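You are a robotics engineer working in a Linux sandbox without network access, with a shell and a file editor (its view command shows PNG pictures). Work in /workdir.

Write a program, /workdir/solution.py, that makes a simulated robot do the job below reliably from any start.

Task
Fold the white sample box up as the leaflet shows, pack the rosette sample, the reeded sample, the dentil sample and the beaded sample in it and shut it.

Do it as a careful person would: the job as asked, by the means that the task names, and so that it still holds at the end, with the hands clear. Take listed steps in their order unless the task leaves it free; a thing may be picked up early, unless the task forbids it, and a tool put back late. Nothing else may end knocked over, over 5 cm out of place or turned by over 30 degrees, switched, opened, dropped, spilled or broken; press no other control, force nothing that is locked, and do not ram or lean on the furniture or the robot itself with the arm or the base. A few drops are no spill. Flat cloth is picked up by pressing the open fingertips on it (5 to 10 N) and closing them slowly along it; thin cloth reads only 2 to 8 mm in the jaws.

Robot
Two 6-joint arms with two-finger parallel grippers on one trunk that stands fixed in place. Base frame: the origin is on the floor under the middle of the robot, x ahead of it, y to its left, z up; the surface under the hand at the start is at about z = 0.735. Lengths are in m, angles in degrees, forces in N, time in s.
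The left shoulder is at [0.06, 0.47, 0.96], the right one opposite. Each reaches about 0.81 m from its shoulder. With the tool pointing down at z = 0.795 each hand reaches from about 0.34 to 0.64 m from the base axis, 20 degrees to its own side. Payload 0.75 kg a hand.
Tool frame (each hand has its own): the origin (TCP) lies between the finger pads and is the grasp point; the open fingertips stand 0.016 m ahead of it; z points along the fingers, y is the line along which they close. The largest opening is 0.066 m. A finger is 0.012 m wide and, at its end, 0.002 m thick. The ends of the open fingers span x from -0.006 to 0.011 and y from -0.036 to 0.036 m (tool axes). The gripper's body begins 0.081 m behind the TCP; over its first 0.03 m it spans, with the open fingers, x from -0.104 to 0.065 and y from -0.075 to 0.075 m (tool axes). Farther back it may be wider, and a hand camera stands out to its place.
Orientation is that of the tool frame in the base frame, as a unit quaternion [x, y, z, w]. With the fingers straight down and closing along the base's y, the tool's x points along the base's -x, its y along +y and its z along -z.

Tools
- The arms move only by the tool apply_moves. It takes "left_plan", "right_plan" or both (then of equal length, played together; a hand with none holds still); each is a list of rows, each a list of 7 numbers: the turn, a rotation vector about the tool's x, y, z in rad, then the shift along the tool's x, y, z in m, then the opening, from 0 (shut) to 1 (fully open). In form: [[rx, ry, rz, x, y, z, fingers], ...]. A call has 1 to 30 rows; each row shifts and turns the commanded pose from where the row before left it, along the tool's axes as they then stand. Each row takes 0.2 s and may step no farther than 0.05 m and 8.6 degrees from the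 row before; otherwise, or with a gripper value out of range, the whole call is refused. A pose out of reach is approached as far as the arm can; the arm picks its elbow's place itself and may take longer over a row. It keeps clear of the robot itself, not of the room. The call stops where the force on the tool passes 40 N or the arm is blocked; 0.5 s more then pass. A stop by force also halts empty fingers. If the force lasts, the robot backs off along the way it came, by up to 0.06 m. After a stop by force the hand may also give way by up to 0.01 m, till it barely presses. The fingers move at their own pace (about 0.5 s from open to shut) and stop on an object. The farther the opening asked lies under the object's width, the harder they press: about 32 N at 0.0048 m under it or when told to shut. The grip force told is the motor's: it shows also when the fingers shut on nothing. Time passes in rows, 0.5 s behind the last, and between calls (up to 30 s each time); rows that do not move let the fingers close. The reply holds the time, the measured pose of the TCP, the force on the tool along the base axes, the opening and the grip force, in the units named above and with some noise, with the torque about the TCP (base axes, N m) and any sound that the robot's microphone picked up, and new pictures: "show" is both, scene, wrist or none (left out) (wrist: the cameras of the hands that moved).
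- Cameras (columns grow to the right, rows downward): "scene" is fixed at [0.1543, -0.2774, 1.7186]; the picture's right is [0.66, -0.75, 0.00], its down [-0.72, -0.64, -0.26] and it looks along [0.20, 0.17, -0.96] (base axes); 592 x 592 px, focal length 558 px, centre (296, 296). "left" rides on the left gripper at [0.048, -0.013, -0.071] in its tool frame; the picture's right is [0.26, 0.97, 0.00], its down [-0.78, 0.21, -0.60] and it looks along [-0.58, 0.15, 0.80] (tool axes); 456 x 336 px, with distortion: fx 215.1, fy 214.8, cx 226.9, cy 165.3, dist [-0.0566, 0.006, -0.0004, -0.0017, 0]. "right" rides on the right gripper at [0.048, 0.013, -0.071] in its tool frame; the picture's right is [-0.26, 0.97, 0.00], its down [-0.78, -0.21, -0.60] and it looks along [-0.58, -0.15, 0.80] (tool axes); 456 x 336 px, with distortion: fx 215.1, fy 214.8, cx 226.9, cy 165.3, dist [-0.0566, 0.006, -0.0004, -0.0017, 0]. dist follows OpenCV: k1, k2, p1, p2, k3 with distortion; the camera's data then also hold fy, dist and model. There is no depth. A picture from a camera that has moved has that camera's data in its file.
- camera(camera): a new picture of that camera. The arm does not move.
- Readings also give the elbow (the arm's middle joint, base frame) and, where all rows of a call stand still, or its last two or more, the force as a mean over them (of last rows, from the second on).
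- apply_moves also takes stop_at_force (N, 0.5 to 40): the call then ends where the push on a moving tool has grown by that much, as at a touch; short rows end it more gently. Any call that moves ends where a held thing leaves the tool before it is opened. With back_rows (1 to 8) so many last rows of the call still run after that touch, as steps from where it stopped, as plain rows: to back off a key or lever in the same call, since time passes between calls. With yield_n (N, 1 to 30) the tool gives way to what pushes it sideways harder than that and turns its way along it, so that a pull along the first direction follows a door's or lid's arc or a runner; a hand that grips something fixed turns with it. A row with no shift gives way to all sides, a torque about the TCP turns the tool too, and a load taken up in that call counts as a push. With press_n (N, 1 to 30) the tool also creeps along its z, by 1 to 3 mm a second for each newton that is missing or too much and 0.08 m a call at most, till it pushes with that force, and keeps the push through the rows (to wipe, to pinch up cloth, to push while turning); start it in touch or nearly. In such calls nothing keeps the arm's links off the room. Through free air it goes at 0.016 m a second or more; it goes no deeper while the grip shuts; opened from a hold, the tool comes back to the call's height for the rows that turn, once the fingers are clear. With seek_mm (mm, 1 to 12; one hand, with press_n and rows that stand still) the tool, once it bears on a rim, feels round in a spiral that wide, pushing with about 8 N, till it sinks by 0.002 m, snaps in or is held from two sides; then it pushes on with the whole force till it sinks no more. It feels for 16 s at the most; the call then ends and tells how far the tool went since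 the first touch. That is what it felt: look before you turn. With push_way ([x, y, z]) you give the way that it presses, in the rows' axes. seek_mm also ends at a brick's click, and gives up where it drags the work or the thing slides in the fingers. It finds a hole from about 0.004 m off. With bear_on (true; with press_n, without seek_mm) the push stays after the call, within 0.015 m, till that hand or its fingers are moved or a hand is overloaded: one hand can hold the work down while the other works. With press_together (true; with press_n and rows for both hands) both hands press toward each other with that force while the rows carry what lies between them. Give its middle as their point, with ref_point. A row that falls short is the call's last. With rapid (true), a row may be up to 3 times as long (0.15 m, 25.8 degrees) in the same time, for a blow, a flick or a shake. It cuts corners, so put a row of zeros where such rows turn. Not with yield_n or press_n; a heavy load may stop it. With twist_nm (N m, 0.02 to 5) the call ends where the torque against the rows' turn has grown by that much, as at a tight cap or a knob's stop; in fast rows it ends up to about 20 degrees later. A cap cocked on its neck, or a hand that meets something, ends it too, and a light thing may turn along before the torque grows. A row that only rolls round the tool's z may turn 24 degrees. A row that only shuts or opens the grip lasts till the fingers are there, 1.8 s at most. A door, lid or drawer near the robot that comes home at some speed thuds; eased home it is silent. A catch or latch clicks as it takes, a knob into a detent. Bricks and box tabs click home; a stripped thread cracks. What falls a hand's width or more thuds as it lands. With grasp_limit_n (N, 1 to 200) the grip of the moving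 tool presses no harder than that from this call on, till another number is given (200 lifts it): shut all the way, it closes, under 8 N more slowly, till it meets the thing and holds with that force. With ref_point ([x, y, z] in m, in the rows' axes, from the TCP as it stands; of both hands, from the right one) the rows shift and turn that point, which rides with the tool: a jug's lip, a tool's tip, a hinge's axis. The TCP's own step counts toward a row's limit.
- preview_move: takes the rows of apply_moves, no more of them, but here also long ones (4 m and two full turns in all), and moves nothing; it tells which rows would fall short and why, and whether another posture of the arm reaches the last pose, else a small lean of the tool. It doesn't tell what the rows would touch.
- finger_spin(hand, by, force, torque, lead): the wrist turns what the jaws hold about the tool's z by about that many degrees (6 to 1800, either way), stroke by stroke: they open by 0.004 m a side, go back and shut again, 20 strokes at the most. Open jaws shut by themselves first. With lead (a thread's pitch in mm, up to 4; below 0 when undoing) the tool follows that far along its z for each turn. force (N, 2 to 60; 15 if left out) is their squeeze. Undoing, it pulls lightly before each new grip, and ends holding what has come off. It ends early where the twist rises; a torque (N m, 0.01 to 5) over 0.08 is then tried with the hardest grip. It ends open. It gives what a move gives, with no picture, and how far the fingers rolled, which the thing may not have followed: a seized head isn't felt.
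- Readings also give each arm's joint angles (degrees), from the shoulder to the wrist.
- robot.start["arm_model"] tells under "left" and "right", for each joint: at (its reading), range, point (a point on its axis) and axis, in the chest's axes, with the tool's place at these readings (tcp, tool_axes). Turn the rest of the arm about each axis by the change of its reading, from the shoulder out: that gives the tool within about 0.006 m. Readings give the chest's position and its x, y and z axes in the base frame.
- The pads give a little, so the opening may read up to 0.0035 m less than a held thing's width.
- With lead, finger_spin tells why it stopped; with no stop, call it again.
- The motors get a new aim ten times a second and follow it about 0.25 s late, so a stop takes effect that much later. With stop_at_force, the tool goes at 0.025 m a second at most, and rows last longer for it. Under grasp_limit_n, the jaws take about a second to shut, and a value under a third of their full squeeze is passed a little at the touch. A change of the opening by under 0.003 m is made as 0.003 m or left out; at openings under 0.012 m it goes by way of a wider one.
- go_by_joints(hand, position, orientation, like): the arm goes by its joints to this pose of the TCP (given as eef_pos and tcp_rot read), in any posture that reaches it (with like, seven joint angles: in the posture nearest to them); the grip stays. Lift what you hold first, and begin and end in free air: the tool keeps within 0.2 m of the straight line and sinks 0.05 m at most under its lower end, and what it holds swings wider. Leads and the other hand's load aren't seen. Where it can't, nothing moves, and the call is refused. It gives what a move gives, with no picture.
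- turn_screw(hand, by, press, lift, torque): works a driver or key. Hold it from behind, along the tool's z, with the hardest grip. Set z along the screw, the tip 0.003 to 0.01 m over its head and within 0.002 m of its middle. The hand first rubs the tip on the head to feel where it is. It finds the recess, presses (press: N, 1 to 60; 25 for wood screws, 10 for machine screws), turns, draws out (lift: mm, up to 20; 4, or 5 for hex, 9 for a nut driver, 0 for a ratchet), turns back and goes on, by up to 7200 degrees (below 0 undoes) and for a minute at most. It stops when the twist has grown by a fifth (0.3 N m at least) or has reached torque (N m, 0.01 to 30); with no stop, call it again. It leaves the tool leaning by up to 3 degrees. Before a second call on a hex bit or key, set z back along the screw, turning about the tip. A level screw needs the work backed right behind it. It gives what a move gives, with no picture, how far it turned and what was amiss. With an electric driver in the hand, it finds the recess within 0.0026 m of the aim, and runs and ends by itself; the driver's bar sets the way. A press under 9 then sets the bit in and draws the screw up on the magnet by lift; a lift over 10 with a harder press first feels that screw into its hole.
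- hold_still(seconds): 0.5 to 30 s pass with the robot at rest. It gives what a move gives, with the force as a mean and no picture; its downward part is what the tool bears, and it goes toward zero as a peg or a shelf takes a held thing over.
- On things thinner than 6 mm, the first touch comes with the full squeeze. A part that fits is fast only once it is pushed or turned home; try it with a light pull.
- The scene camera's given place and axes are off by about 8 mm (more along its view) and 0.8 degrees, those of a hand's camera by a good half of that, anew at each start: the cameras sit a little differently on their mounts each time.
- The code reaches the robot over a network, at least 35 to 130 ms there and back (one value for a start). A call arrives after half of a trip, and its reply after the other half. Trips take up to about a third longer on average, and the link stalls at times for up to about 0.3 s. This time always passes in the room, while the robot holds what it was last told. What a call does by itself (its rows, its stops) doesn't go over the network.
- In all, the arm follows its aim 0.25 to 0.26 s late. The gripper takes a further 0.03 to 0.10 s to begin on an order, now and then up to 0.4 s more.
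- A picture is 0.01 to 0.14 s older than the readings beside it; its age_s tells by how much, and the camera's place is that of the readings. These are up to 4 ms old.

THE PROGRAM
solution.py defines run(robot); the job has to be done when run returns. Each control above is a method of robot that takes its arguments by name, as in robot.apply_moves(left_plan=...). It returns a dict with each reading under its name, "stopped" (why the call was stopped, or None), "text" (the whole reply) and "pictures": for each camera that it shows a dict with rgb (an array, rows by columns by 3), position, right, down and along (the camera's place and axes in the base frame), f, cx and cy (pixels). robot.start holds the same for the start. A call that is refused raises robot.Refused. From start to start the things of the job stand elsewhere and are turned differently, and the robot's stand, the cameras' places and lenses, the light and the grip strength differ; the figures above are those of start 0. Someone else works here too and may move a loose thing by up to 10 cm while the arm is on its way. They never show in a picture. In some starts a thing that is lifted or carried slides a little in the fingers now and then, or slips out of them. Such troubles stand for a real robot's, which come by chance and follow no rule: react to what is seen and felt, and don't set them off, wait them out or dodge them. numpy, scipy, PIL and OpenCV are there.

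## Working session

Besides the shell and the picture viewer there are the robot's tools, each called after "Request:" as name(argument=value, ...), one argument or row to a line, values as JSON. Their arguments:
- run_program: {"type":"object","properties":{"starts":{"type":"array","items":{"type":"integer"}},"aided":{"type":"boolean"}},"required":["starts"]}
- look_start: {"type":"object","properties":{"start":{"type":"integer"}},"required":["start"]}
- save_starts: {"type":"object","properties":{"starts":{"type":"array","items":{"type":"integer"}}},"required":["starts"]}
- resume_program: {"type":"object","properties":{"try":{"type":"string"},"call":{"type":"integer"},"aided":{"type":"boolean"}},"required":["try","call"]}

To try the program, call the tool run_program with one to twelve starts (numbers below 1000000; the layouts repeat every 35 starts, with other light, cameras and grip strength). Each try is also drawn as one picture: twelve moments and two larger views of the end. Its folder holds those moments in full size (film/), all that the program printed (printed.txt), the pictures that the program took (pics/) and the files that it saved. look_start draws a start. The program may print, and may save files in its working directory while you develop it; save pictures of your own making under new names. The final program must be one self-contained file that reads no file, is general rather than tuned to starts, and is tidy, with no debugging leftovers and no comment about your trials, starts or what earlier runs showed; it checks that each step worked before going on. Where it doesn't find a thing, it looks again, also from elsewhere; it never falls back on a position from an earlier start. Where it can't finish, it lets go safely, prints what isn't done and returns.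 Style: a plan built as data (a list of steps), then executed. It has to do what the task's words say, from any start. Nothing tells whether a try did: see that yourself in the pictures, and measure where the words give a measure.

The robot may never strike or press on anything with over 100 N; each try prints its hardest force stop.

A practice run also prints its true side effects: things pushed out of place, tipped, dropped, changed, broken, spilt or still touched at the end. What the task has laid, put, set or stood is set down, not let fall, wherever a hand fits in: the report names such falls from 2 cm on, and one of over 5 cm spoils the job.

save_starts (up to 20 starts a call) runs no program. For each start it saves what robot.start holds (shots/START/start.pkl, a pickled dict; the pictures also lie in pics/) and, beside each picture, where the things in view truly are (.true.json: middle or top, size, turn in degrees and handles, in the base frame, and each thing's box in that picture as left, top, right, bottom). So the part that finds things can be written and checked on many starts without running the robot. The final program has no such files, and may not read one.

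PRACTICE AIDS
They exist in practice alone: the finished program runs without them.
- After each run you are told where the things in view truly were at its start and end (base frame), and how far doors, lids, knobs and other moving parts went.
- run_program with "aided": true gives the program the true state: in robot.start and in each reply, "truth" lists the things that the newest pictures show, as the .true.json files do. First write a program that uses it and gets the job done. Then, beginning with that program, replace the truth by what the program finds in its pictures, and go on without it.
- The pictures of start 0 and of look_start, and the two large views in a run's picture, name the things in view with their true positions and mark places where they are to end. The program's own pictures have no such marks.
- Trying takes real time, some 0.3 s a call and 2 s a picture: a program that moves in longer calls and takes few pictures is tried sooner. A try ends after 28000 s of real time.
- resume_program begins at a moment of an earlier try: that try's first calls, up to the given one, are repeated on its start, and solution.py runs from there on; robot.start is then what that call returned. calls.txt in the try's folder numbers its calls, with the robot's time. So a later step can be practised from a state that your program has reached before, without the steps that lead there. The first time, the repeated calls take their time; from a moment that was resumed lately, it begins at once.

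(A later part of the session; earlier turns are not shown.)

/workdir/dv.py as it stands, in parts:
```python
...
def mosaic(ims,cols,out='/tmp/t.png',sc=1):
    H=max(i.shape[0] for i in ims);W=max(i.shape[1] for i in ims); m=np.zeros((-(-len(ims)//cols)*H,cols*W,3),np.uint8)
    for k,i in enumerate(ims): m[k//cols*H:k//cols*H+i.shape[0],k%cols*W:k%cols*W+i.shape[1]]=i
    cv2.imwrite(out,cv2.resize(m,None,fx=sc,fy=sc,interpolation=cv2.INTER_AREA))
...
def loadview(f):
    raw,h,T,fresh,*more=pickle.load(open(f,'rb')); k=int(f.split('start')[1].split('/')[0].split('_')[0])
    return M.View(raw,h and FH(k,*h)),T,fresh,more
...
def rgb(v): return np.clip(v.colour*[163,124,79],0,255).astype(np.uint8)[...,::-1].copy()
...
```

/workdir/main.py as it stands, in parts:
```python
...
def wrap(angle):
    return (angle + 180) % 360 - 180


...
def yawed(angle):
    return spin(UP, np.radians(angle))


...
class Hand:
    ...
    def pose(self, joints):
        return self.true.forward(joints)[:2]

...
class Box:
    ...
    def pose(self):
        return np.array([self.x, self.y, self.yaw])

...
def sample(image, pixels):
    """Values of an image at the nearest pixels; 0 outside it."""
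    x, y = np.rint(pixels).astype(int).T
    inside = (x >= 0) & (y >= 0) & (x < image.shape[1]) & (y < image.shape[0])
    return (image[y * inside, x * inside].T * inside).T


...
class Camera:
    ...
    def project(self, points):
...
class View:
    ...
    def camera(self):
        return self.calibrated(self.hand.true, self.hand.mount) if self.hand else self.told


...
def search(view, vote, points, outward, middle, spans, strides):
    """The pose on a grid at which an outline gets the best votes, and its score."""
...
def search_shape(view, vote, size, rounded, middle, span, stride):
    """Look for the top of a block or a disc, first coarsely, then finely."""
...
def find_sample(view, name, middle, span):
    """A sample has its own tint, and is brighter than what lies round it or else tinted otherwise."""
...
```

View /tmp/t.png

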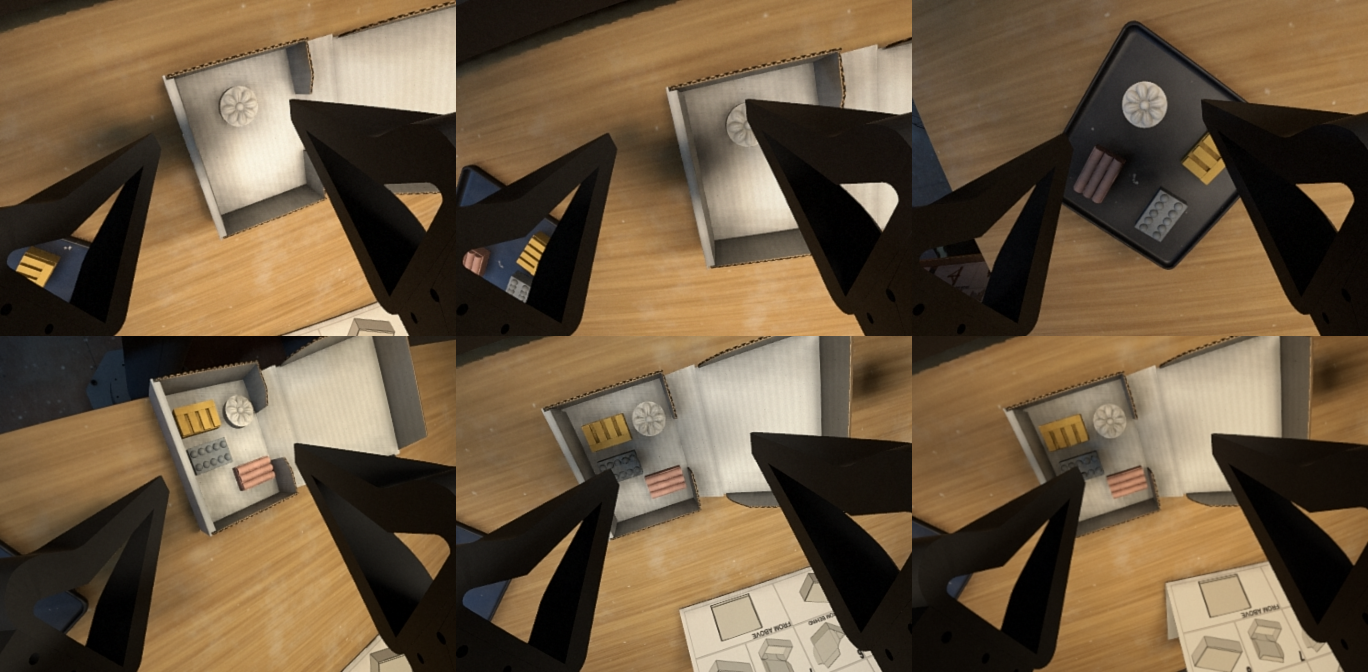

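```bash
cd /workdir; cat > t22.py <<'EOF'
from dv import *
import re
from scipy import ndimage
def data():
    out=[]
    for run in sorted(glob.glob('runs/04[68]_start*')):
        L=open(run+'/log.txt').read()
        for f in sorted(glob.glob(run+'/views/*.pkl')):
            n=int(f.split('/')[-1][:4]); kind=f.split('_')[-1][:-4]
            if kind in M.SAMPLES and 'start48' not in run: out.append((f,kind,'tray'))
        for i,name in enumerate(M.SAMPLES):
            m=re.search(rf'== {22+i} .* call (\d+)',L)
            if m: out.append((f'{run}/views/{int(m[1]):04d}_box.pkl',name,'box'))
    out+=[(f'runs/048_start48/views/{n:04d}_rosette.pkl','rosette','box') for n in(696,714,724)]
    return out
def relief(view,t=0.06,w=5):
    grey=np.log(view.colour[...,1]); k=np.ones((w,w),np.uint8)
    rough=np.uint8(cv2.morphologyEx(grey,cv2.MORPH_GRADIENT,np.ones((3,3),np.uint8))>t)
    return cv2.morphologyEx(cv2.morphologyEx(rough,cv2.MORPH_CLOSE,k),cv2.MORPH_OPEN,np.ones((11,11),np.uint8))
if __name__=='__main__':
    D=[d for d in data() if d[2]=='box' and d[1]=='beaded'][:9:2]+data()[-3:-2]; ims=[]
    for f,name,_ in D:
        v,T,fr,more=loadview(f); c=v.camera.project(np.array([T['box']['centre']]))[0]; crop=lambda im:cv2.resize(cv2.getRectSubPix(im,(150,150),tuple(map(float,c))),None,fx=1.5,fy=1.5)
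        ims.append([crop(rgb(v))]+[crop(np.dstack([relief(v,t)*255]*3)) for t in(.04,.06,.09)])
    mosaic([r[i] for i in range(4) for r in ims],len(ims))
EOF
python3 t22.py
```

```text
(no output)
```

View /tmp/t.png

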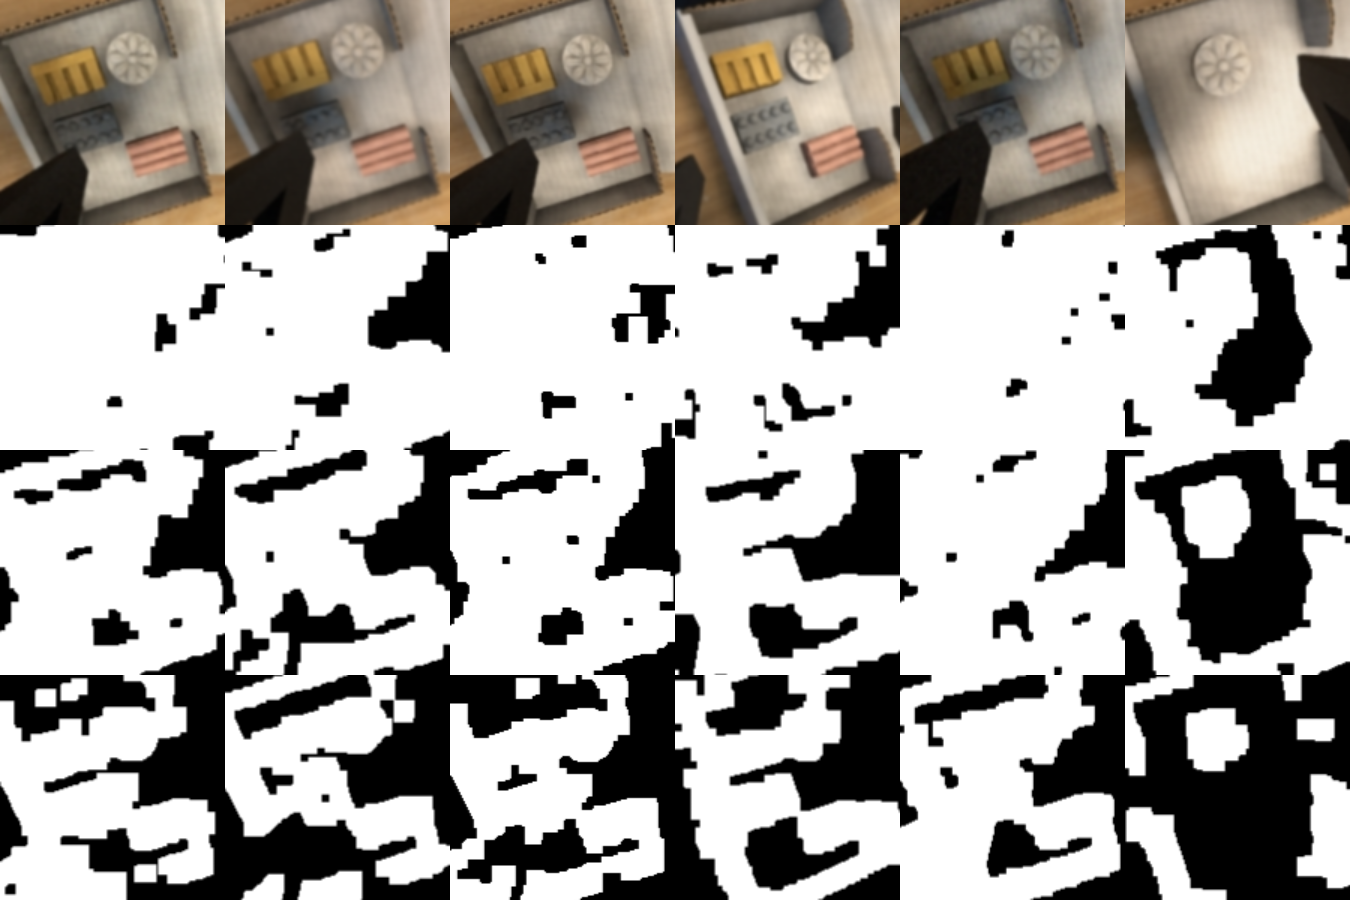

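```bash
cd /workdir; cat > t23.py <<'EOF'
from t22 import *
def fs(view,name,middle,span,gain,er):
    kind=M.SAMPLES[name]
    red,green,blue=np.moveaxis(np.log(cv2.medianBlur(view.colour,5)),2,0)
    off=np.hypot((green-red-kind.tint[0])/.09,(blue-red-kind.tint[1])/.2); br=np.maximum(red,green)
    dark=-gain*cv2.erode(np.log(view.colour[...,1]),np.ones((er,er)))
    like,likely=dark-.4*np.minimum(off,3),(off<1.5)&(br>-.8)
    vote=lambda i,o: M.sample(likely,i)*np.tanh((M.sample(like,i)-M.sample(like,o))/.35)
    return M.search_shape(view,vote,kind.size+M.UP*M.TRAY_FLOOR,kind.rounded,middle,span,.006)
D=[d for d in data() if d[2]=='box']; V=[(loadview(f),n) for f,n,_ in D]
for gain,er in((2,3),(3,3),(2,5),(1,3)):
    res={n:[] for n in M.SAMPLES}; rng=np.random.default_rng(0)
    for (v,T,fr,more),name in V:
        t=T[name+' sample']; p,s=fs(v,name,np.array(t['centre'][:2])+rng.uniform(-.02,.02,2),.04,gain,er)
        res[name].append(f"{s:.2f}/{np.linalg.norm(p[:2]-t['centre'][:2])*1e3:.0f}"+('' if name=='rosette' else f"/{M.wrap(2*(p[2]-t['yaw']))/2:.0f}"))
    print(gain,er)
    for n,r in res.items(): print('  ',n,*r)
EOF
python3 t23.py
```

```text
2 3
   rosette 0.41/43 0.53/43 0.57/39 0.53/46 0.53/41 0.48/41 0.67/30 0.59/40 0.66/47 0.67/47 0.52/37 0.56/44 0.59/39 0.46/12 0.60/14 0.47/11
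   reeded 0.98/3/-2 0.98/6/2 0.97/4/2 0.98/10/3 0.98/5/1 0.98/5/-1 0.72/12/8 0.97/2/6 0.96/7/2 0.97/10/2 0.99/4/2 0.93/6/4 0.94/2/1
   dentil 0.97/1/1 0.96/4/-1 0.89/2/2 0.95/7/2 0.90/3/0 0.96/0/-2 0.96/8/-1 0.95/7/0 0.91/4/0 0.64/6/-0 0.97/3/-1 0.77/8/2 0.92/4/1
   beaded 0.78/5/2 0.62/19/-45 0.52/16/88 0.69/16/7 0.69/29/56 0.82/6/2 0.96/10/0 0.56/12/60 0.52/33/54 0.44/38/42 0.71/30/37 0.59/35/40 0.89/1/1
3 3
   rosette 0.54/43 0.67/42 0.71/40 0.49/51 0.66/42 0.62/40 0.69/30 0.70/39 0.79/46 0.79/48 0.66/37 0.70/41 0.73/39 0.56/12 0.65/14 0.55/12
   reeded 0.97/3/-4 0.96/6/2 0.95/5/1 0.98/10/3 0.97/5/1 0.98/5/-1 0.70/12/9 0.94/3/3 0.94/7/2 0.94/10/0 0.98/4/1 0.87/6/4 0.90/3/-0
   dentil 0.72/9/-0 0.91/3/0 0.52/4/-8 0.88/7/0 0.74/2/0 0.73/9/-1 0.88/8/-0 0.68/11/1 0.81/5/0 0.62/6/1 0.92/3/0 0.71/9/-0 0.82/4/-0
   beaded 0.76/18/-85 0.59/32/48 0.51/15/-71 0.60/32/31 0.75/29/55 0.73/25/27 0.99/10/-0 0.57/26/62 0.57/32/56 0.52/37/42 0.76/31/38 0.72/10/3 0.91/1/1
2 5
   rosette 0.39/42 0.56/40 0.55/38 0.53/44 0.55/40 0.47/40 0.64/30 0.60/39 0.67/45 0.68/45 0.57/36 0.56/41 0.61/39 0.52/11 0.62/18 0.56/11
   reeded 0.99/3/2 0.99/6/3 0.98/4/4 0.99/10/5 1.00/5/1 1.00/5/-1 0.64/14/9 0.92/3/3 0.97/7/4 0.97/10/2 0.99/4/0 0.92/6/4 0.89/2/4
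   dentil 0.99/1/1 0.99/4/-1 0.96/1/3 0.99/7/2 0.80/3/-1 0.98/1/-0 0.96/10/-2 0.95/7/1 0.97/4/1 0.66/6/-1 0.99/3/-1 0.77/8/2 0.98/4/-1
   beaded 0.71/16/84 0.66/13/59 0.39/32/34 0.68/15/4 0.68/30/56 0.82/9/0 0.97/10/1 0.61/12/55 0.50/37/41 0.49/38/42 0.70/30/35 0.73/10/-1 0.84/2/1
1 3
   rosette 0.36/32 0.32/44 0.34/39 0.36/40 0.41/35 0.34/35 0.50/30 0.32/29 0.43/47 0.48/47 0.32/47 0.31/31 0.35/39 0.29/10 0.49/15 0.31/10
   reeded 0.98/3/2 0.99/7/4 0.98/4/4 0.98/10/4 0.98/5/1 0.98/5/3 0.82/12/0 0.98/3/4 0.96/7/2 0.99/10/2 0.99/4/1 0.98/6/2 0.97/1/1
   dentil 0.99/1/2 0.99/4/0 0.97/1/2 0.99/7/1 0.97/3/-1 0.99/0/0 0.99/8/-1 0.98/7/1 0.97/4/1 0.66/6/-2 0.99/3/-1 0.96/9/1 0.98/4/0
   beaded 0.71/3/0 0.59/17/72 0.53/16/-90 0.57/15/4 0.58/29/56 0.74/4/-0 0.87/9/-0 0.51/13/78 0.37/21/71 0.51/20/82 0.58/30/36 0.63/18/82 0.80/1/1
```

```bash
cd /workdir; cat > t24.py <<'EOF'
from t22 import *
def relief(view,pose,half,sig):
    u,v=np.meshgrid(*(np.arange(-h,h+.0005,.001) for h in half))
    pts=np.dstack([u,v,0*u]).reshape(-1,3)@M.yawed(pose[2]).T+[pose[0],pose[1],M.TABLE+.021]
    g=np.log(M.sample(view.colour[...,1],view.camera.project(pts))+.1).reshape(u.shape).astype(np.float32)
    return np.tanh((cv2.GaussianBlur(g,(0,0),.8)-cv2.GaussianBlur(g,(0,0),sig))/.08)
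def again(view,pat,pose,sig):
    best=(-1,)
    for turn in range(-24,25,6):
        m=cv2.matchTemplate(relief(view,pose+[0,0,turn],(np.array(pat.shape[::-1])-1)/2000+.035,sig),pat,cv2.TM_CCOEFF_NORMED); _,s,_,loc=cv2.minMaxLoc(m)
        best=max(best,(s,*(pose+[0,0,turn]+M.yawed(pose[2]+turn)@[loc[0]/1e3-.035,loc[1]/1e3-.035,0])))
    return np.array(best[1:]),best[0]
D=[d for d in data() if d[2]=='box']; V=[]
for f,name,_ in D:
    run=f.split('/views')[0]; g=sorted(glob.glob(f'{run}/views/*_{name}.pkl'))[1]; v0,T0,_,(a,)=loadview(g); p0,s0=M.find_sample(v0,name,*a)
    v,T,fr,more=loadview(f); t=T[name+' sample']; V.append((name,v0,p0,t['yaw']-T0[name+' sample']['yaw'],v,t,np.array(t['centre'][:2])))
for sig,shrink in((3,.8),(4,.8),(3,.7),(3,1.0)):
    res={n:[] for n in M.SAMPLES}; rng=np.random.default_rng(0)
    for name,v0,p0,turn,v,t,c in V:
        pat=relief(v0,p0,np.round(M.SAMPLES[name].size[:2]/2*shrink,3),sig)
        p,s=again(v,pat,np.r_[c+rng.uniform(-.02,.02,2),p0[2]+turn+rng.uniform(-10,10)],sig)
        res[name].append(f"{s:.2f}/{np.linalg.norm(p[:2]-c)*1e3:.0f}"+('' if name=='rosette' else f"/{M.wrap(2*(p[2]-t['yaw']))/2:.0f}"))
    print(sig,shrink)
    for n,r in res.items(): print('  ',n,*r)
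EOF
python3 t24.py
```

```text
3 0.8
   rosette 0.75/2 0.78/2 0.77/1 0.72/6 0.78/2 0.75/2 0.73/7 0.79/7 0.77/3 0.78/6 0.74/5 0.72/8 0.71/5 0.82/2 0.66/3 0.83/2
   reeded 0.85/3/-3 0.92/6/1 0.85/6/3 0.90/11/3 0.85/2/-2 0.90/7/-3 0.89/7/-3 0.88/4/-1 0.88/10/3 0.89/9/3 0.95/5/1 0.90/9/-3 0.85/2/1
   dentil 0.92/2/1 0.92/4/-4 0.89/1/-2 0.90/7/-2 0.93/1/-0 0.91/2/-2 0.93/4/-4 0.92/6/2 0.91/3/1 0.89/5/-3 0.90/5/-2 0.92/9/3 0.92/5/-2
   beaded 0.62/10/2 0.44/11/-3 0.52/11/2 0.56/15/2 0.54/13/-2 0.61/3/-3 0.59/13/-3 0.49/13/-2 0.46/26/4 0.31/37/11 0.44/8/-0 0.44/27/-0 0.48/10/-2
4 0.8
   rosette 0.76/2 0.79/2 0.77/1 0.72/6 0.79/2 0.74/2 0.74/7 0.79/7 0.78/3 0.79/6 0.75/5 0.73/8 0.72/5 0.83/2 0.67/3 0.84/2
   reeded 0.88/3/-3 0.93/6/1 0.86/6/3 0.93/11/3 0.88/7/-2 0.92/7/-3 0.88/7/-3 0.90/4/-1 0.90/9/3 0.90/9/3 0.95/4/1 0.92/10/-3 0.86/2/1
   dentil 0.95/2/1 0.94/3/-4 0.91/1/-2 0.92/6/-2 0.94/1/-0 0.93/2/-2 0.95/4/-4 0.94/6/2 0.93/3/1 0.90/5/-3 0.93/5/-2 0.94/9/3 0.93/5/-2
   beaded 0.60/10/2 0.43/11/-3 0.51/11/2 0.57/7/2 0.54/1/-2 0.63/3/-3 0.61/13/-3 0.49/5/4 0.45/26/4 0.40/37/11 0.42/8/-6 0.43/27/-0 0.49/9/-2
3 0.7
   rosette 0.79/2 0.78/2 0.79/1 0.76/5 0.79/2 0.78/2 0.74/6 0.80/7 0.81/3 0.78/6 0.74/5 0.71/8 0.80/5 0.87/2 0.75/3 0.85/2
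   reeded 0.89/3/-3 0.95/4/1 0.83/8/3 0.94/12/3 0.90/2/-2 0.94/8/-3 0.91/9/-3 0.91/4/-1 0.91/11/3 0.85/8/3 0.96/5/1 0.93/9/-3 0.88/3/1
   dentil 0.93/2/1 0.91/4/-4 0.91/1/4 0.90/7/-2 0.92/1/-0 0.91/2/-2 0.94/4/-4 0.93/6/2 0.91/3/1 0.89/5/-3 0.91/4/-2 0.92/9/3 0.91/5/-2
   beaded 0.62/10/2 0.48/11/-3 0.56/11/2 0.59/7/2 0.59/13/-2 0.63/3/-3 0.66/13/-3 0.53/12/-2 0.47/26/4 0.37/36/11 0.47/8/-6 0.50/27/-0 0.51/10/-2
3 1.0
   rosette 0.75/2 0.74/2 0.77/1 0.73/6 0.75/2 0.72/2 0.79/7 0.75/7 0.76/3 0.72/7 0.70/5 0.74/8 0.70/4 0.73/2 0.62/5 0.75/2
   reeded 0.81/2/-3 0.85/3/1 0.83/3/-3 0.84/8/3 0.81/4/-2 0.81/1/-3 0.77/5/-3 0.90/5/-1 0.91/7/3 0.84/9/3 0.82/4/1 0.75/10/-3 0.84/2/1
   dentil 0.88/2/1 0.77/3/-4 0.82/2/-2 0.86/6/-2 0.83/2/-0 0.81/2/-2 0.76/4/-4 0.83/7/2 0.82/3/1 0.76/6/3 0.81/5/-2 0.85/9/3 0.79/4/-2
   beaded 0.44/10/2 0.34/4/3 0.33/37/2 0.41/16/2 0.39/2/-2 0.42/8/3 0.38/13/-3 0.37/24/4 0.29/14/-2 0.35/7/-1 0.35/35/-0 0.32/28/-0 0.34/9/-2
```

```bash
cd /workdir; wc -l src/*.py main.py; cat build.sh; cat solution.py; cat src/a_base.py
```

```text
   487 src/a_base.py
   139 src/b_box.py
   249 src/c_vision.py
    51 src/d_calib.py
   265 src/e_job.py
   550 src/f_fold.py
  1741 main.py
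  3482 total
cd /workdir; cat src/[a-z]_*.py > main.py
import sys,os; sys.path.insert(0,'/workdir')
import devrun
def run(robot): devrun.go(robot,cheat=False,tweak=devrun.drop_test if os.getcwd().endswith('start48') else None)
"""Fold the white sample box as the leaflet shows, pack the four samples in it and shut it.

Lengths are in metres, angles in degrees (joint vectors in radians), forces in newtons.
The box's own frame has its origin under the middle of its base, u to its right, v toward the lid
and z up. Every hinge's angle is 0 in the flat blank and 90 in the finished box.
"""
import re
from collections import Counter, namedtuple
from contextlib import contextmanager, suppress
from copy import copy
from dataclasses import dataclass, field, replace
from itertools import product

import cv2
import numpy as np
from scipy import ndimage
from scipy.optimize import approx_fprime
from scipy.spatial import cKDTree
from scipy.spatial.transform import Rotation

TABLE = 0.735
CARD = 0.003
WIDEST = 0.066
UP = np.array([0.0, 0.0, 1.0])


class Trouble(Exception):
    """Something did not go as it should; the step may be tried again."""


class Slipped(Trouble):
    """What the jaws held has left them."""


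# ---------------------------------------------------------------------------------- geometry

def wrap(angle):
    return (angle + 180) % 360 - 180


def arrow(angle):
    """Unit vector in a plane."""
    return np.array([np.cos(np.radians(angle)), np.sin(np.radians(angle))])


def heading(azimuth):
    """Level unit vector."""
    return np.append(arrow(azimuth), 0)


def spin(axis, radians):
    """Rotation matrix about a unit axis."""
    x, y, z = axis
    k = np.array([[0, -z, y], [z, 0, -x], [-y, x, 0]])
    return np.eye(3) + np.sin(radians) * k + (1 - np.cos(radians)) * k @ k


def yawed(angle):
    return spin(UP, np.radians(angle))


def rotvec(matrix):
    return Rotation.from_matrix(matrix).as_rotvec()


def turned(vector):
    return Rotation.from_rotvec(vector).as_matrix()


def steps(start, end, count):
    """Even steps from start (left out) to end."""
    return np.linspace(start, end, max(1, int(count)) + 1)[1:]


def tool(jaw, lean=0.0, toward=None):
    """Axes of a tool that points down, closes along azimuth jaw and leans toward an azimuth."""
    toward = jaw if toward is None else toward
    tilt = spin(heading(toward + 90), np.radians(lean))
    return tilt @ yawed(jaw - 90) @ np.diag([-1.0, 1.0, -1.0])


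def outer_finger(azimuth):
    """Which finger (+1 or -1) of a leaning() tool stands toward the azimuth."""
    return 1 if abs(wrap(azimuth - 90)) <= 90 else -1


def leaning(azimuth, lean):
    """Axes of a tool that closes along an azimuth and leans toward it, its bracket ahead."""
    return tool(azimuth if outer_finger(azimuth) > 0 else azimuth + 180, lean, azimuth)


# ------------------------------------------------------------------------------------ motion

JOINTS = [0, 1, 3, 4, 5, 6]                                 # the readings that are real joints
SLACK = np.radians([0.13, 0.7, 0.3, 0.15, 0.3, 0.23])       # lag of each joint from friction
SLACK_GAIN = np.radians(0.065)                              # and more of it for each N m of load
DROOP = np.radians([0, 0.19, 0.15, 0.65, 0.5, 0])           # for each N m of the arm's own weight
STIFFNESS = np.array([100.0, 140, 200, 40, 80, 20])         # N m per radian
FINGERTIP, PALM = np.array([0.0035, 0.0, 0.016]), np.array([-0.02, 0.0, -0.12])


class Arm:
    """Kinematics of one arm."""

    def __init__(self, start, side):
        model, chest = start["arm_model"][side], np.array(start["chest position"])
        axes = np.array(model["axis"])[JOINTS]
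        self.axes = axes / np.linalg.norm(axes, axis=1, keepdims=True)
        self.points = np.array(model["point"])[JOINTS] + chest
        self.rest = np.radians(model["at"])[JOINTS]
        self.limits = np.radians(np.array(model["range"])[JOINTS])
        self.limits[2, 0] = np.radians(18)          # the robot can't steer an arm that is nearly stretched
        self.tcp = np.array(model["tcp"]) + chest
        self.tool = Rotation.from_matrix(np.array(model["tool_axes"]).T).as_matrix()

    def corrected(self, error):
        """The arm as it truly is, given its joints' zero errors and the shift and tilt of its foot."""
        true, tilt, foot = copy(self), turned(error[9:12]), self.points[0]
        true.rest, true.axes, true.tool = self.rest - error[:6], self.axes @ tilt.T, tilt @ self.tool
        true.points, true.tcp = ((at - foot) @ tilt.T + foot + error[6:9] for at in (self.points, self.tcp))
        return true

    def forward(self, joints):
        """Place of the TCP, axes of the tool and the Jacobian."""
        turn, shift, axes, points = np.eye(3), np.zeros(3), [], []
        for axis, point, angle in zip(self.axes, self.points, joints - self.rest):
            axes.append(turn @ axis)
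            points.append(turn @ point + shift)
            own = spin(axis, angle)
            shift, turn = shift + turn @ (point - own @ point), turn @ own
        place = turn @ self.tcp + shift
        return place, turn @ self.tool, np.hstack([np.cross(axes, place - points), axes]).T

    def inverse(self, place, axes, joints):
        """Joints near the given ones that reach a pose, or come close to it at the end of the reach."""
        weights = np.array([1, 1, 1, 0.15, 0.15, 0.15])
        for _ in range(30):
            at, frame, jacobian = self.forward(joints)
            error, jacobian = np.append(place - at, rotvec(axes @ frame.T)) * weights, jacobian * weights[:, None]
            miss = np.linalg.norm(error)
            if miss < 1e-5:
                break
            step = np.linalg.solve(jacobian.T @ jacobian + (0.2 * miss + 1e-8) * np.eye(6), jacobian.T @ error)
            joints = joints + step
        if miss > 0.03:
            raise Trouble("a place is out of reach")
        return joints

    def torques(self, joints, force, point):
        """What the joints bear of a force on a point of the tool."""
        _, axes, jacobian = self.forward(joints)
        return jacobian.T @ np.append(force, np.cross(axes @ point, force))

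    def own_weight(self, joints):
        return self.torques(joints, -UP * 9, PALM) + np.eye(6)[1] * 4 * np.sin(joints[1] + 0.2)

    def margin(self, joints):
        """Degrees left to the nearest joint limit."""
        return np.degrees(min((joints - self.limits[:, 0]).min(), (self.limits[:, 1] - joints).min()))


@dataclass
class Way:
    """Where a fingertip is to be: that of finger +1 or -1, or with 0 the middle between them."""
    point: np.ndarray
    axes: np.ndarray
    opening: float = 0.0
    finger: int = 0
    force: np.ndarray = field(default_factory=lambda: np.zeros(3))
    rows: int = 0               # rows to get there in; 0 takes as many as the distance asks for
    squeeze: bool = False       # order the jaws shut, though they stand at the opening

    @property
    def tip(self):
        return FINGERTIP + [0, self.finger * self.opening / 2, 0]

    @property
    def tcp(self):
        return self.point - self.axes @ self.tip

    def shifted(self, by, **changes):
        return replace(self, point=self.point + by, **changes)

    def backed(self, distance, **changes):
        """Drawn back along the fingers."""
        return self.shifted(-self.axes[:, 2] * distance, **changes)


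Command = namedtuple("Command", "place axes order")         # a pose of the TCP as it is read, and the jaws' order


def in_rows(starts, queue):
    """Split the hands' commands into steps that are short enough for one row each."""
    for ends in queue:
        moves = [(start, end.place - start.place, rotvec(start.axes.T @ end.axes), end.order)
                 for start, end in zip(starts, ends)]
        count = max(max(np.linalg.norm(shift) / 0.049, np.degrees(np.linalg.norm(turn)) / 8.5)
                    for _, shift, turn, _ in moves) + 1
        for t in steps(0, 1, count):
            yield [Command(start.place + shift * t, start.axes @ turned(turn * t), order)
                   for start, shift, turn, order in moves]
        starts = ends


def row_between(start, end):
    return [*rotvec(start.axes.T @ end.axes).tolist(), *(start.axes.T @ (end.place - start.place)).tolist(), end.order]


class Hand:
    """One arm, moved in true coordinates with its friction, sag and zero errors taken out."""

    def __init__(self, rig, side):
        self.rig, self.side = rig, side
        self.sign = 1 if side == "left" else -1
        self.arm = self.true = Arm(rig.reply, side)         # as it is read, and as it is
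        self.mount = np.zeros(6)                            # shift and turn of the camera from its told place
        self.sag = np.zeros(6)
        self.tip, self.order = FINGERTIP, 1.0
        self.parked = self.unsure = False
        self.sent = self.holding(self.joints())
        self.unstrain()

    def reading(self, name):
        return self.rig.reply[f"{self.side}_{name}"]

    @property
    def opening(self):
        return self.reading("opening")

    def joints(self):
        """The read joint angles, refined by the finer reading of the TCP."""
        joints = np.radians(self.reading("joint angles"))[JOINTS]
        place, _, jacobian = self.arm.forward(joints)
        linear = jacobian[:3]
        miss = np.array(self.reading("eef_pos")) - place
        return joints + linear.T @ np.linalg.solve(linear @ linear.T + 0.01 * np.eye(3), miss)

    def pose(self, joints):
        return self.true.forward(joints)[:2]

    def fingertip(self, joints=None):
        place, axes = self.pose(self.joints() if joints is None else joints)
        return place + axes @ self.tip

    def aimed(self):
        """The present aim, as a way without force."""
        place, axes = self.pose(self.aim)
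        return Way(place + axes @ FINGERTIP, axes, self.order * WIDEST)

    def holding(self, joints):
        """The command that holds the arm in a posture against its weight alone."""
        return Command(*self.arm.forward(joints - DROOP * self.arm.own_weight(joints) - self.sag)[:2], self.order)

    def unstrain(self):
        """From now on aim at where the hand is."""
        self.aim, self.drift, self.extra, self.force = self.joints(), np.zeros(6), np.zeros(6), np.zeros(3)
        self.order = self.sent.order

    def follow(self, place, axes, joints):
        joints = self.true.inverse(place, axes, joints)
        if self.arm.margin(joints) < -20:
            raise Trouble("a place lies beyond the joints' limits")
        return joints

    def posture(self, way):
        """Joints that reach a way with the elbow up and the wrist not flipped."""
        reach = way.tcp - self.arm.points[1]
        swing = np.arctan2(reach[1], reach[0])
        roll = np.arctan2(-way.axes[1, 0], -way.axes[0, 0]) - swing
        seed = np.array([-swing * self.sign, 0.5, 1.0, 0, 1.4, roll * self.sign])
        joints = np.radians(wrap(np.degrees(self.true.inverse(way.tcp, way.axes, seed))))
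        if joints[4] < 0:
            joints[3:] = joints[3] + np.pi, -joints[4], joints[5] + np.pi
        return self.follow(way.tcp, way.axes, np.radians(wrap(np.degrees(joints))))

    def margin(self, ways):
        """Degrees left to the joints' limits along a path; negative where it can't be followed."""
        try:
            path = [self.posture(ways[0])]
            for way in ways[1:]:
                path.append(self.follow(way.tcp, way.axes, path[-1]))
        except Trouble:
            return -20.0
        return min(self.arm.margin(joints) - 2000 * np.linalg.norm(self.pose(joints)[0] - way.tcp)
                   for joints, way in zip(path, ways))

    def command(self, joints, order, force):
        """The command that brings the joints to an aim and makes the fingertip push with a force."""
        joints = np.clip(joints, *(self.arm.limits + [0.02, -0.02]).T)
        self.drift = np.clip(self.drift + (joints - self.aim) / np.radians(0.04), -1, 1)
        self.aim, self.order, self.force, self.parked = joints, float(np.clip(order, 0, 1)), force, False
        friction = (SLACK + SLACK_GAIN * np.abs(self.arm.own_weight(joints))) * self.drift
        return self.holding(joints + friction + self.arm.torques(joints, force, self.tip) / STIFFNESS + self.extra)

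    def commands_to(self, way, stride=0.02):
        """Commands that take the fingertip straight to a way."""
        self.tip = way.tip
        start, frame = self.fingertip(self.aim), self.pose(self.aim)[1]
        turn, order, force = rotvec(frame.T @ way.axes), self.order, self.force
        count = way.rows or np.ceil(max(np.linalg.norm(way.point - start) / stride,
                                        np.degrees(np.linalg.norm(turn)) / 6))
        commands = []
        for t in steps(0, 1, count):
            axes = frame @ turned(turn * t)
            joints = self.follow(start + (way.point - start) * t - axes @ way.tip, axes, self.aim)
            shut = way.squeeze or not way.opening
            commands.append(self.command(joints, 0 if shut else order + (way.opening / WIDEST - order) * t,
                                         force + (way.force - force) * t))
        return commands

    def move(self, *ways, stride=0.02, free=False, **options):
        """Go through ways. After a move in free air the arm's sag is measured anew."""
        if free:
            self.extra = np.zeros(6)
        with self.rig.planning(self):
            commands = [command for way in ways for command in self.commands_to(way, stride)]
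        self.rig.play({self: commands}, **options)
        if free:
            self.learn_sag()

    def learn_sag(self):
        error = self.joints() - self.aim
        if np.abs(error).max() < np.radians(1.2):
            self.sag = self.sag + 0.2 * error

    def settle(self, within=0.0012):
        """Nudge the joints till the fingertip is where it should be; one that turns back stays short."""
        for _ in range(4):
            if np.linalg.norm(self.fingertip() - self.fingertip(self.aim)) < within:
                return
            error = self.aim - self.joints()
            off = np.abs(error) > np.radians([0.05, 0.06, 0.07, 0.12, 0.12, 0.5])
            nudge = error * off * np.where(np.sign(error) * self.drift > 0.5, 1, -0.5)
            self.extra = np.clip(self.extra + nudge, -0.02, 0.02)
            self.drift = np.where(off, np.sign(error), self.drift)
            self.rig.play({self: [self.command(self.aim, self.order, self.force)]})

    def travel(self, way, height=0.11, **options):
        """Draw back to a height over the table, cross over and come down along the fingers."""
        def raised(low):
            return low.backed(max(0, TABLE + height - low.point[2]) / max(0.5, -low.axes[2, 2]), rows=0)

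        self.lift()
        self.extra = np.zeros(6)
        with self.rig.planning(self):
            commands = self.commands_to(raised(self.aimed()), 0.03)
            top, start, order = raised(way), self.aim, self.order
            end = self.posture(top)
            count = max(np.degrees(np.abs(end - start).max()) / 7,
                        np.linalg.norm(top.point - self.fingertip(start)) / 0.035) + 1
            commands += [self.command(start + (end - start) * t, order + (way.opening / WIDEST - order) * t,
                                      np.zeros(3)) for t in steps(0, 1, count)]
            commands += self.commands_to(replace(way, rows=0), 0.025)
        self.rig.play({self: commands}, **options)
        self.learn_sag()

    def approach(self, way, over=0.03, **options):
        """Travel to a way near a surface, slowly at the end, and settle there."""
        self.travel(way.shifted(UP * over), **options)
        self.move(way, stride=0.008, free=True)
        self.settle()

    def press(self, point, axes, force):
        """Set the shut fingertips on a point and bear down on it."""
        way = Way(point, axes, rows=3)
        self.travel(way.shifted(UP * 0.03))
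        self.move(way.shifted(UP * 0.006, rows=0), stride=0.008, free=True)
        self.settle(0.002)
        self.move(way, replace(way, force=-UP * force))

    @property
    def pressing(self):
        return self.force[2] < -4

    def lift(self, height=0.02):
        """Come off what the hand bears on, in one row so as not to drag it."""
        if self.pressing:
            way = self.aimed()
            outward = (way.point - self.arm.points[1]) * [1, 1, 0]
            self.move(way.shifted(UP * height + outward / np.linalg.norm(outward) * 0.006, rows=1))

    @property
    def rest(self):
        return Way(np.array([0.33, 0.3 * self.sign, TABLE + 0.19]), tool(90), WIDEST)

    def park(self, height=0.11):
        if not self.parked:
            self.travel(self.rest, height)
            self.parked = True
        if self.unsure:
            self.start()

    def start(self):
        """Go to rest by the joints, from when on the commanded pose is known exactly."""
        joints = self.posture(self.rest)
        place, axes, _ = self.arm.forward(joints)
        self.rig.take(self.rig.robot.go_by_joints(
            hand=self.side, position=place.tolist(), orientation=Rotation.from_matrix(axes).as_quat().tolist(),
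            like=np.insert(np.degrees(joints), 2, 0).tolist()))
        self.drift, self.aim, self.sent = np.sign(joints - self.aim), joints, Command(place, axes, self.order)
        self.parked, self.unsure = True, False


class Rig:
    """The link to the robot, with its latest reply."""

    def __init__(self, robot):
        self.robot, self.reply = robot, robot.start
        self.clicks = 0
        self.left, self.right = Hand(self, "left"), Hand(self, "right")

    def other(self, hand):
        return self.right if hand is self.left else self.left

    @contextmanager
    def planning(self, *hands):
        """Leave the hands as they were if their moves can't be planned."""
        before = [dict(vars(hand)) for hand in hands]
        try:
            yield
        except Trouble:
            for hand, state in zip(hands, before):
                vars(hand).update(state)
            raise

    def take(self, reply):
        self.reply = reply
        self.clicks += sum(line.count("click") for line in re.findall(r"heard:.*", reply["text"]))

    def wait(self, seconds):
        self.take(self.robot.hold_still(seconds=seconds))

    def send(self, hands, rows, options):
        """Make one call, and tell how many of its rows ran and whether the last of them fell short."""
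        self.take(self.robot.apply_moves(**options, **{
            f"{hand.side}_plan": list(map(row_between, (hand.sent, *commands), commands))
            for hand, commands in zip(hands, zip(*rows))}))
        short = re.search(r"(\w+) hand out of reach.*?row (\d+).*?short by ([\d.]+) m", self.reply["text"])
        stopped = self.reply["stopped"]
        done = int((re.findall(r"row (\d+)", stopped) or [1])[0] if stopped else short[2] if short else len(rows))
        for hand, commands in zip(hands, zip(*rows)):
            before, hand.sent = (hand.sent, *commands)[done - 1:done + 1]
            if short and short[1] == hand.side:
                back = before.place - hand.sent.place
                share = min(1, float(short[3]) / (np.linalg.norm(back) + 1e-9))
                hand.sent, hand.unsure = hand.sent._replace(place=hand.sent.place + back * share), True
        return done, bool(short)

    def play(self, plans, pardons=0, **options):
        """Send one hand or both through commands. A stop raises Trouble, but it is pardoned so many
        times if the robot only believes that it has lost something."""
        total = max(len(commands) for commands in plans.values())
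        padded = (commands + commands[-1:] * (total - len(commands)) for commands in plans.values())
        queue = list(in_rows([hand.sent for hand in plans], zip(*padded)))
        while queue:
            done, short = self.send(list(plans), queue[:30], options)
            queue = queue[done:]
            if self.reply["stopped"]:
                return self.after_stop(dict(zip(plans, zip(*queue))), pardons)
            if short:
                return self.after_falling_short(plans)

    def after_stop(self, left_over, pardons):
        """At a stop the robot commands both hands to stay where they are."""
        stopped, hands = self.reply["stopped"], (self.left, self.right)
        slipped = "held thing" in stopped
        plans = {hand: list(left_over.get(hand, [hand.sent])) for hand in hands}
        for hand in hands:
            hand.unsure, hand.sent = True, hand.holding(hand.joints())._replace(order=hand.sent.order)
        if slipped and pardons:
            return self.play(plans, pardons - 1)
        for hand in hands:
            hand.unstrain()
        raise (Slipped if slipped else Trouble)(stopped)

    @staticmethod
    def after_falling_short(plans):
        if any(np.linalg.norm(hand.sent.place - commands[-1].place) > 0.012 for hand, commands in plans.items()):
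            for hand in plans:
                hand.unstrain()
            raise Trouble("an arm can't get to its place")

    def together(self, left_ways, right_ways):
        with self.planning(self.left, self.right):
            plans = {hand: [command for way in ways for command in hand.commands_to(way)]
                     for hand, ways in ((self.left, left_ways), (self.right, right_ways))}
        self.play(plans)
```

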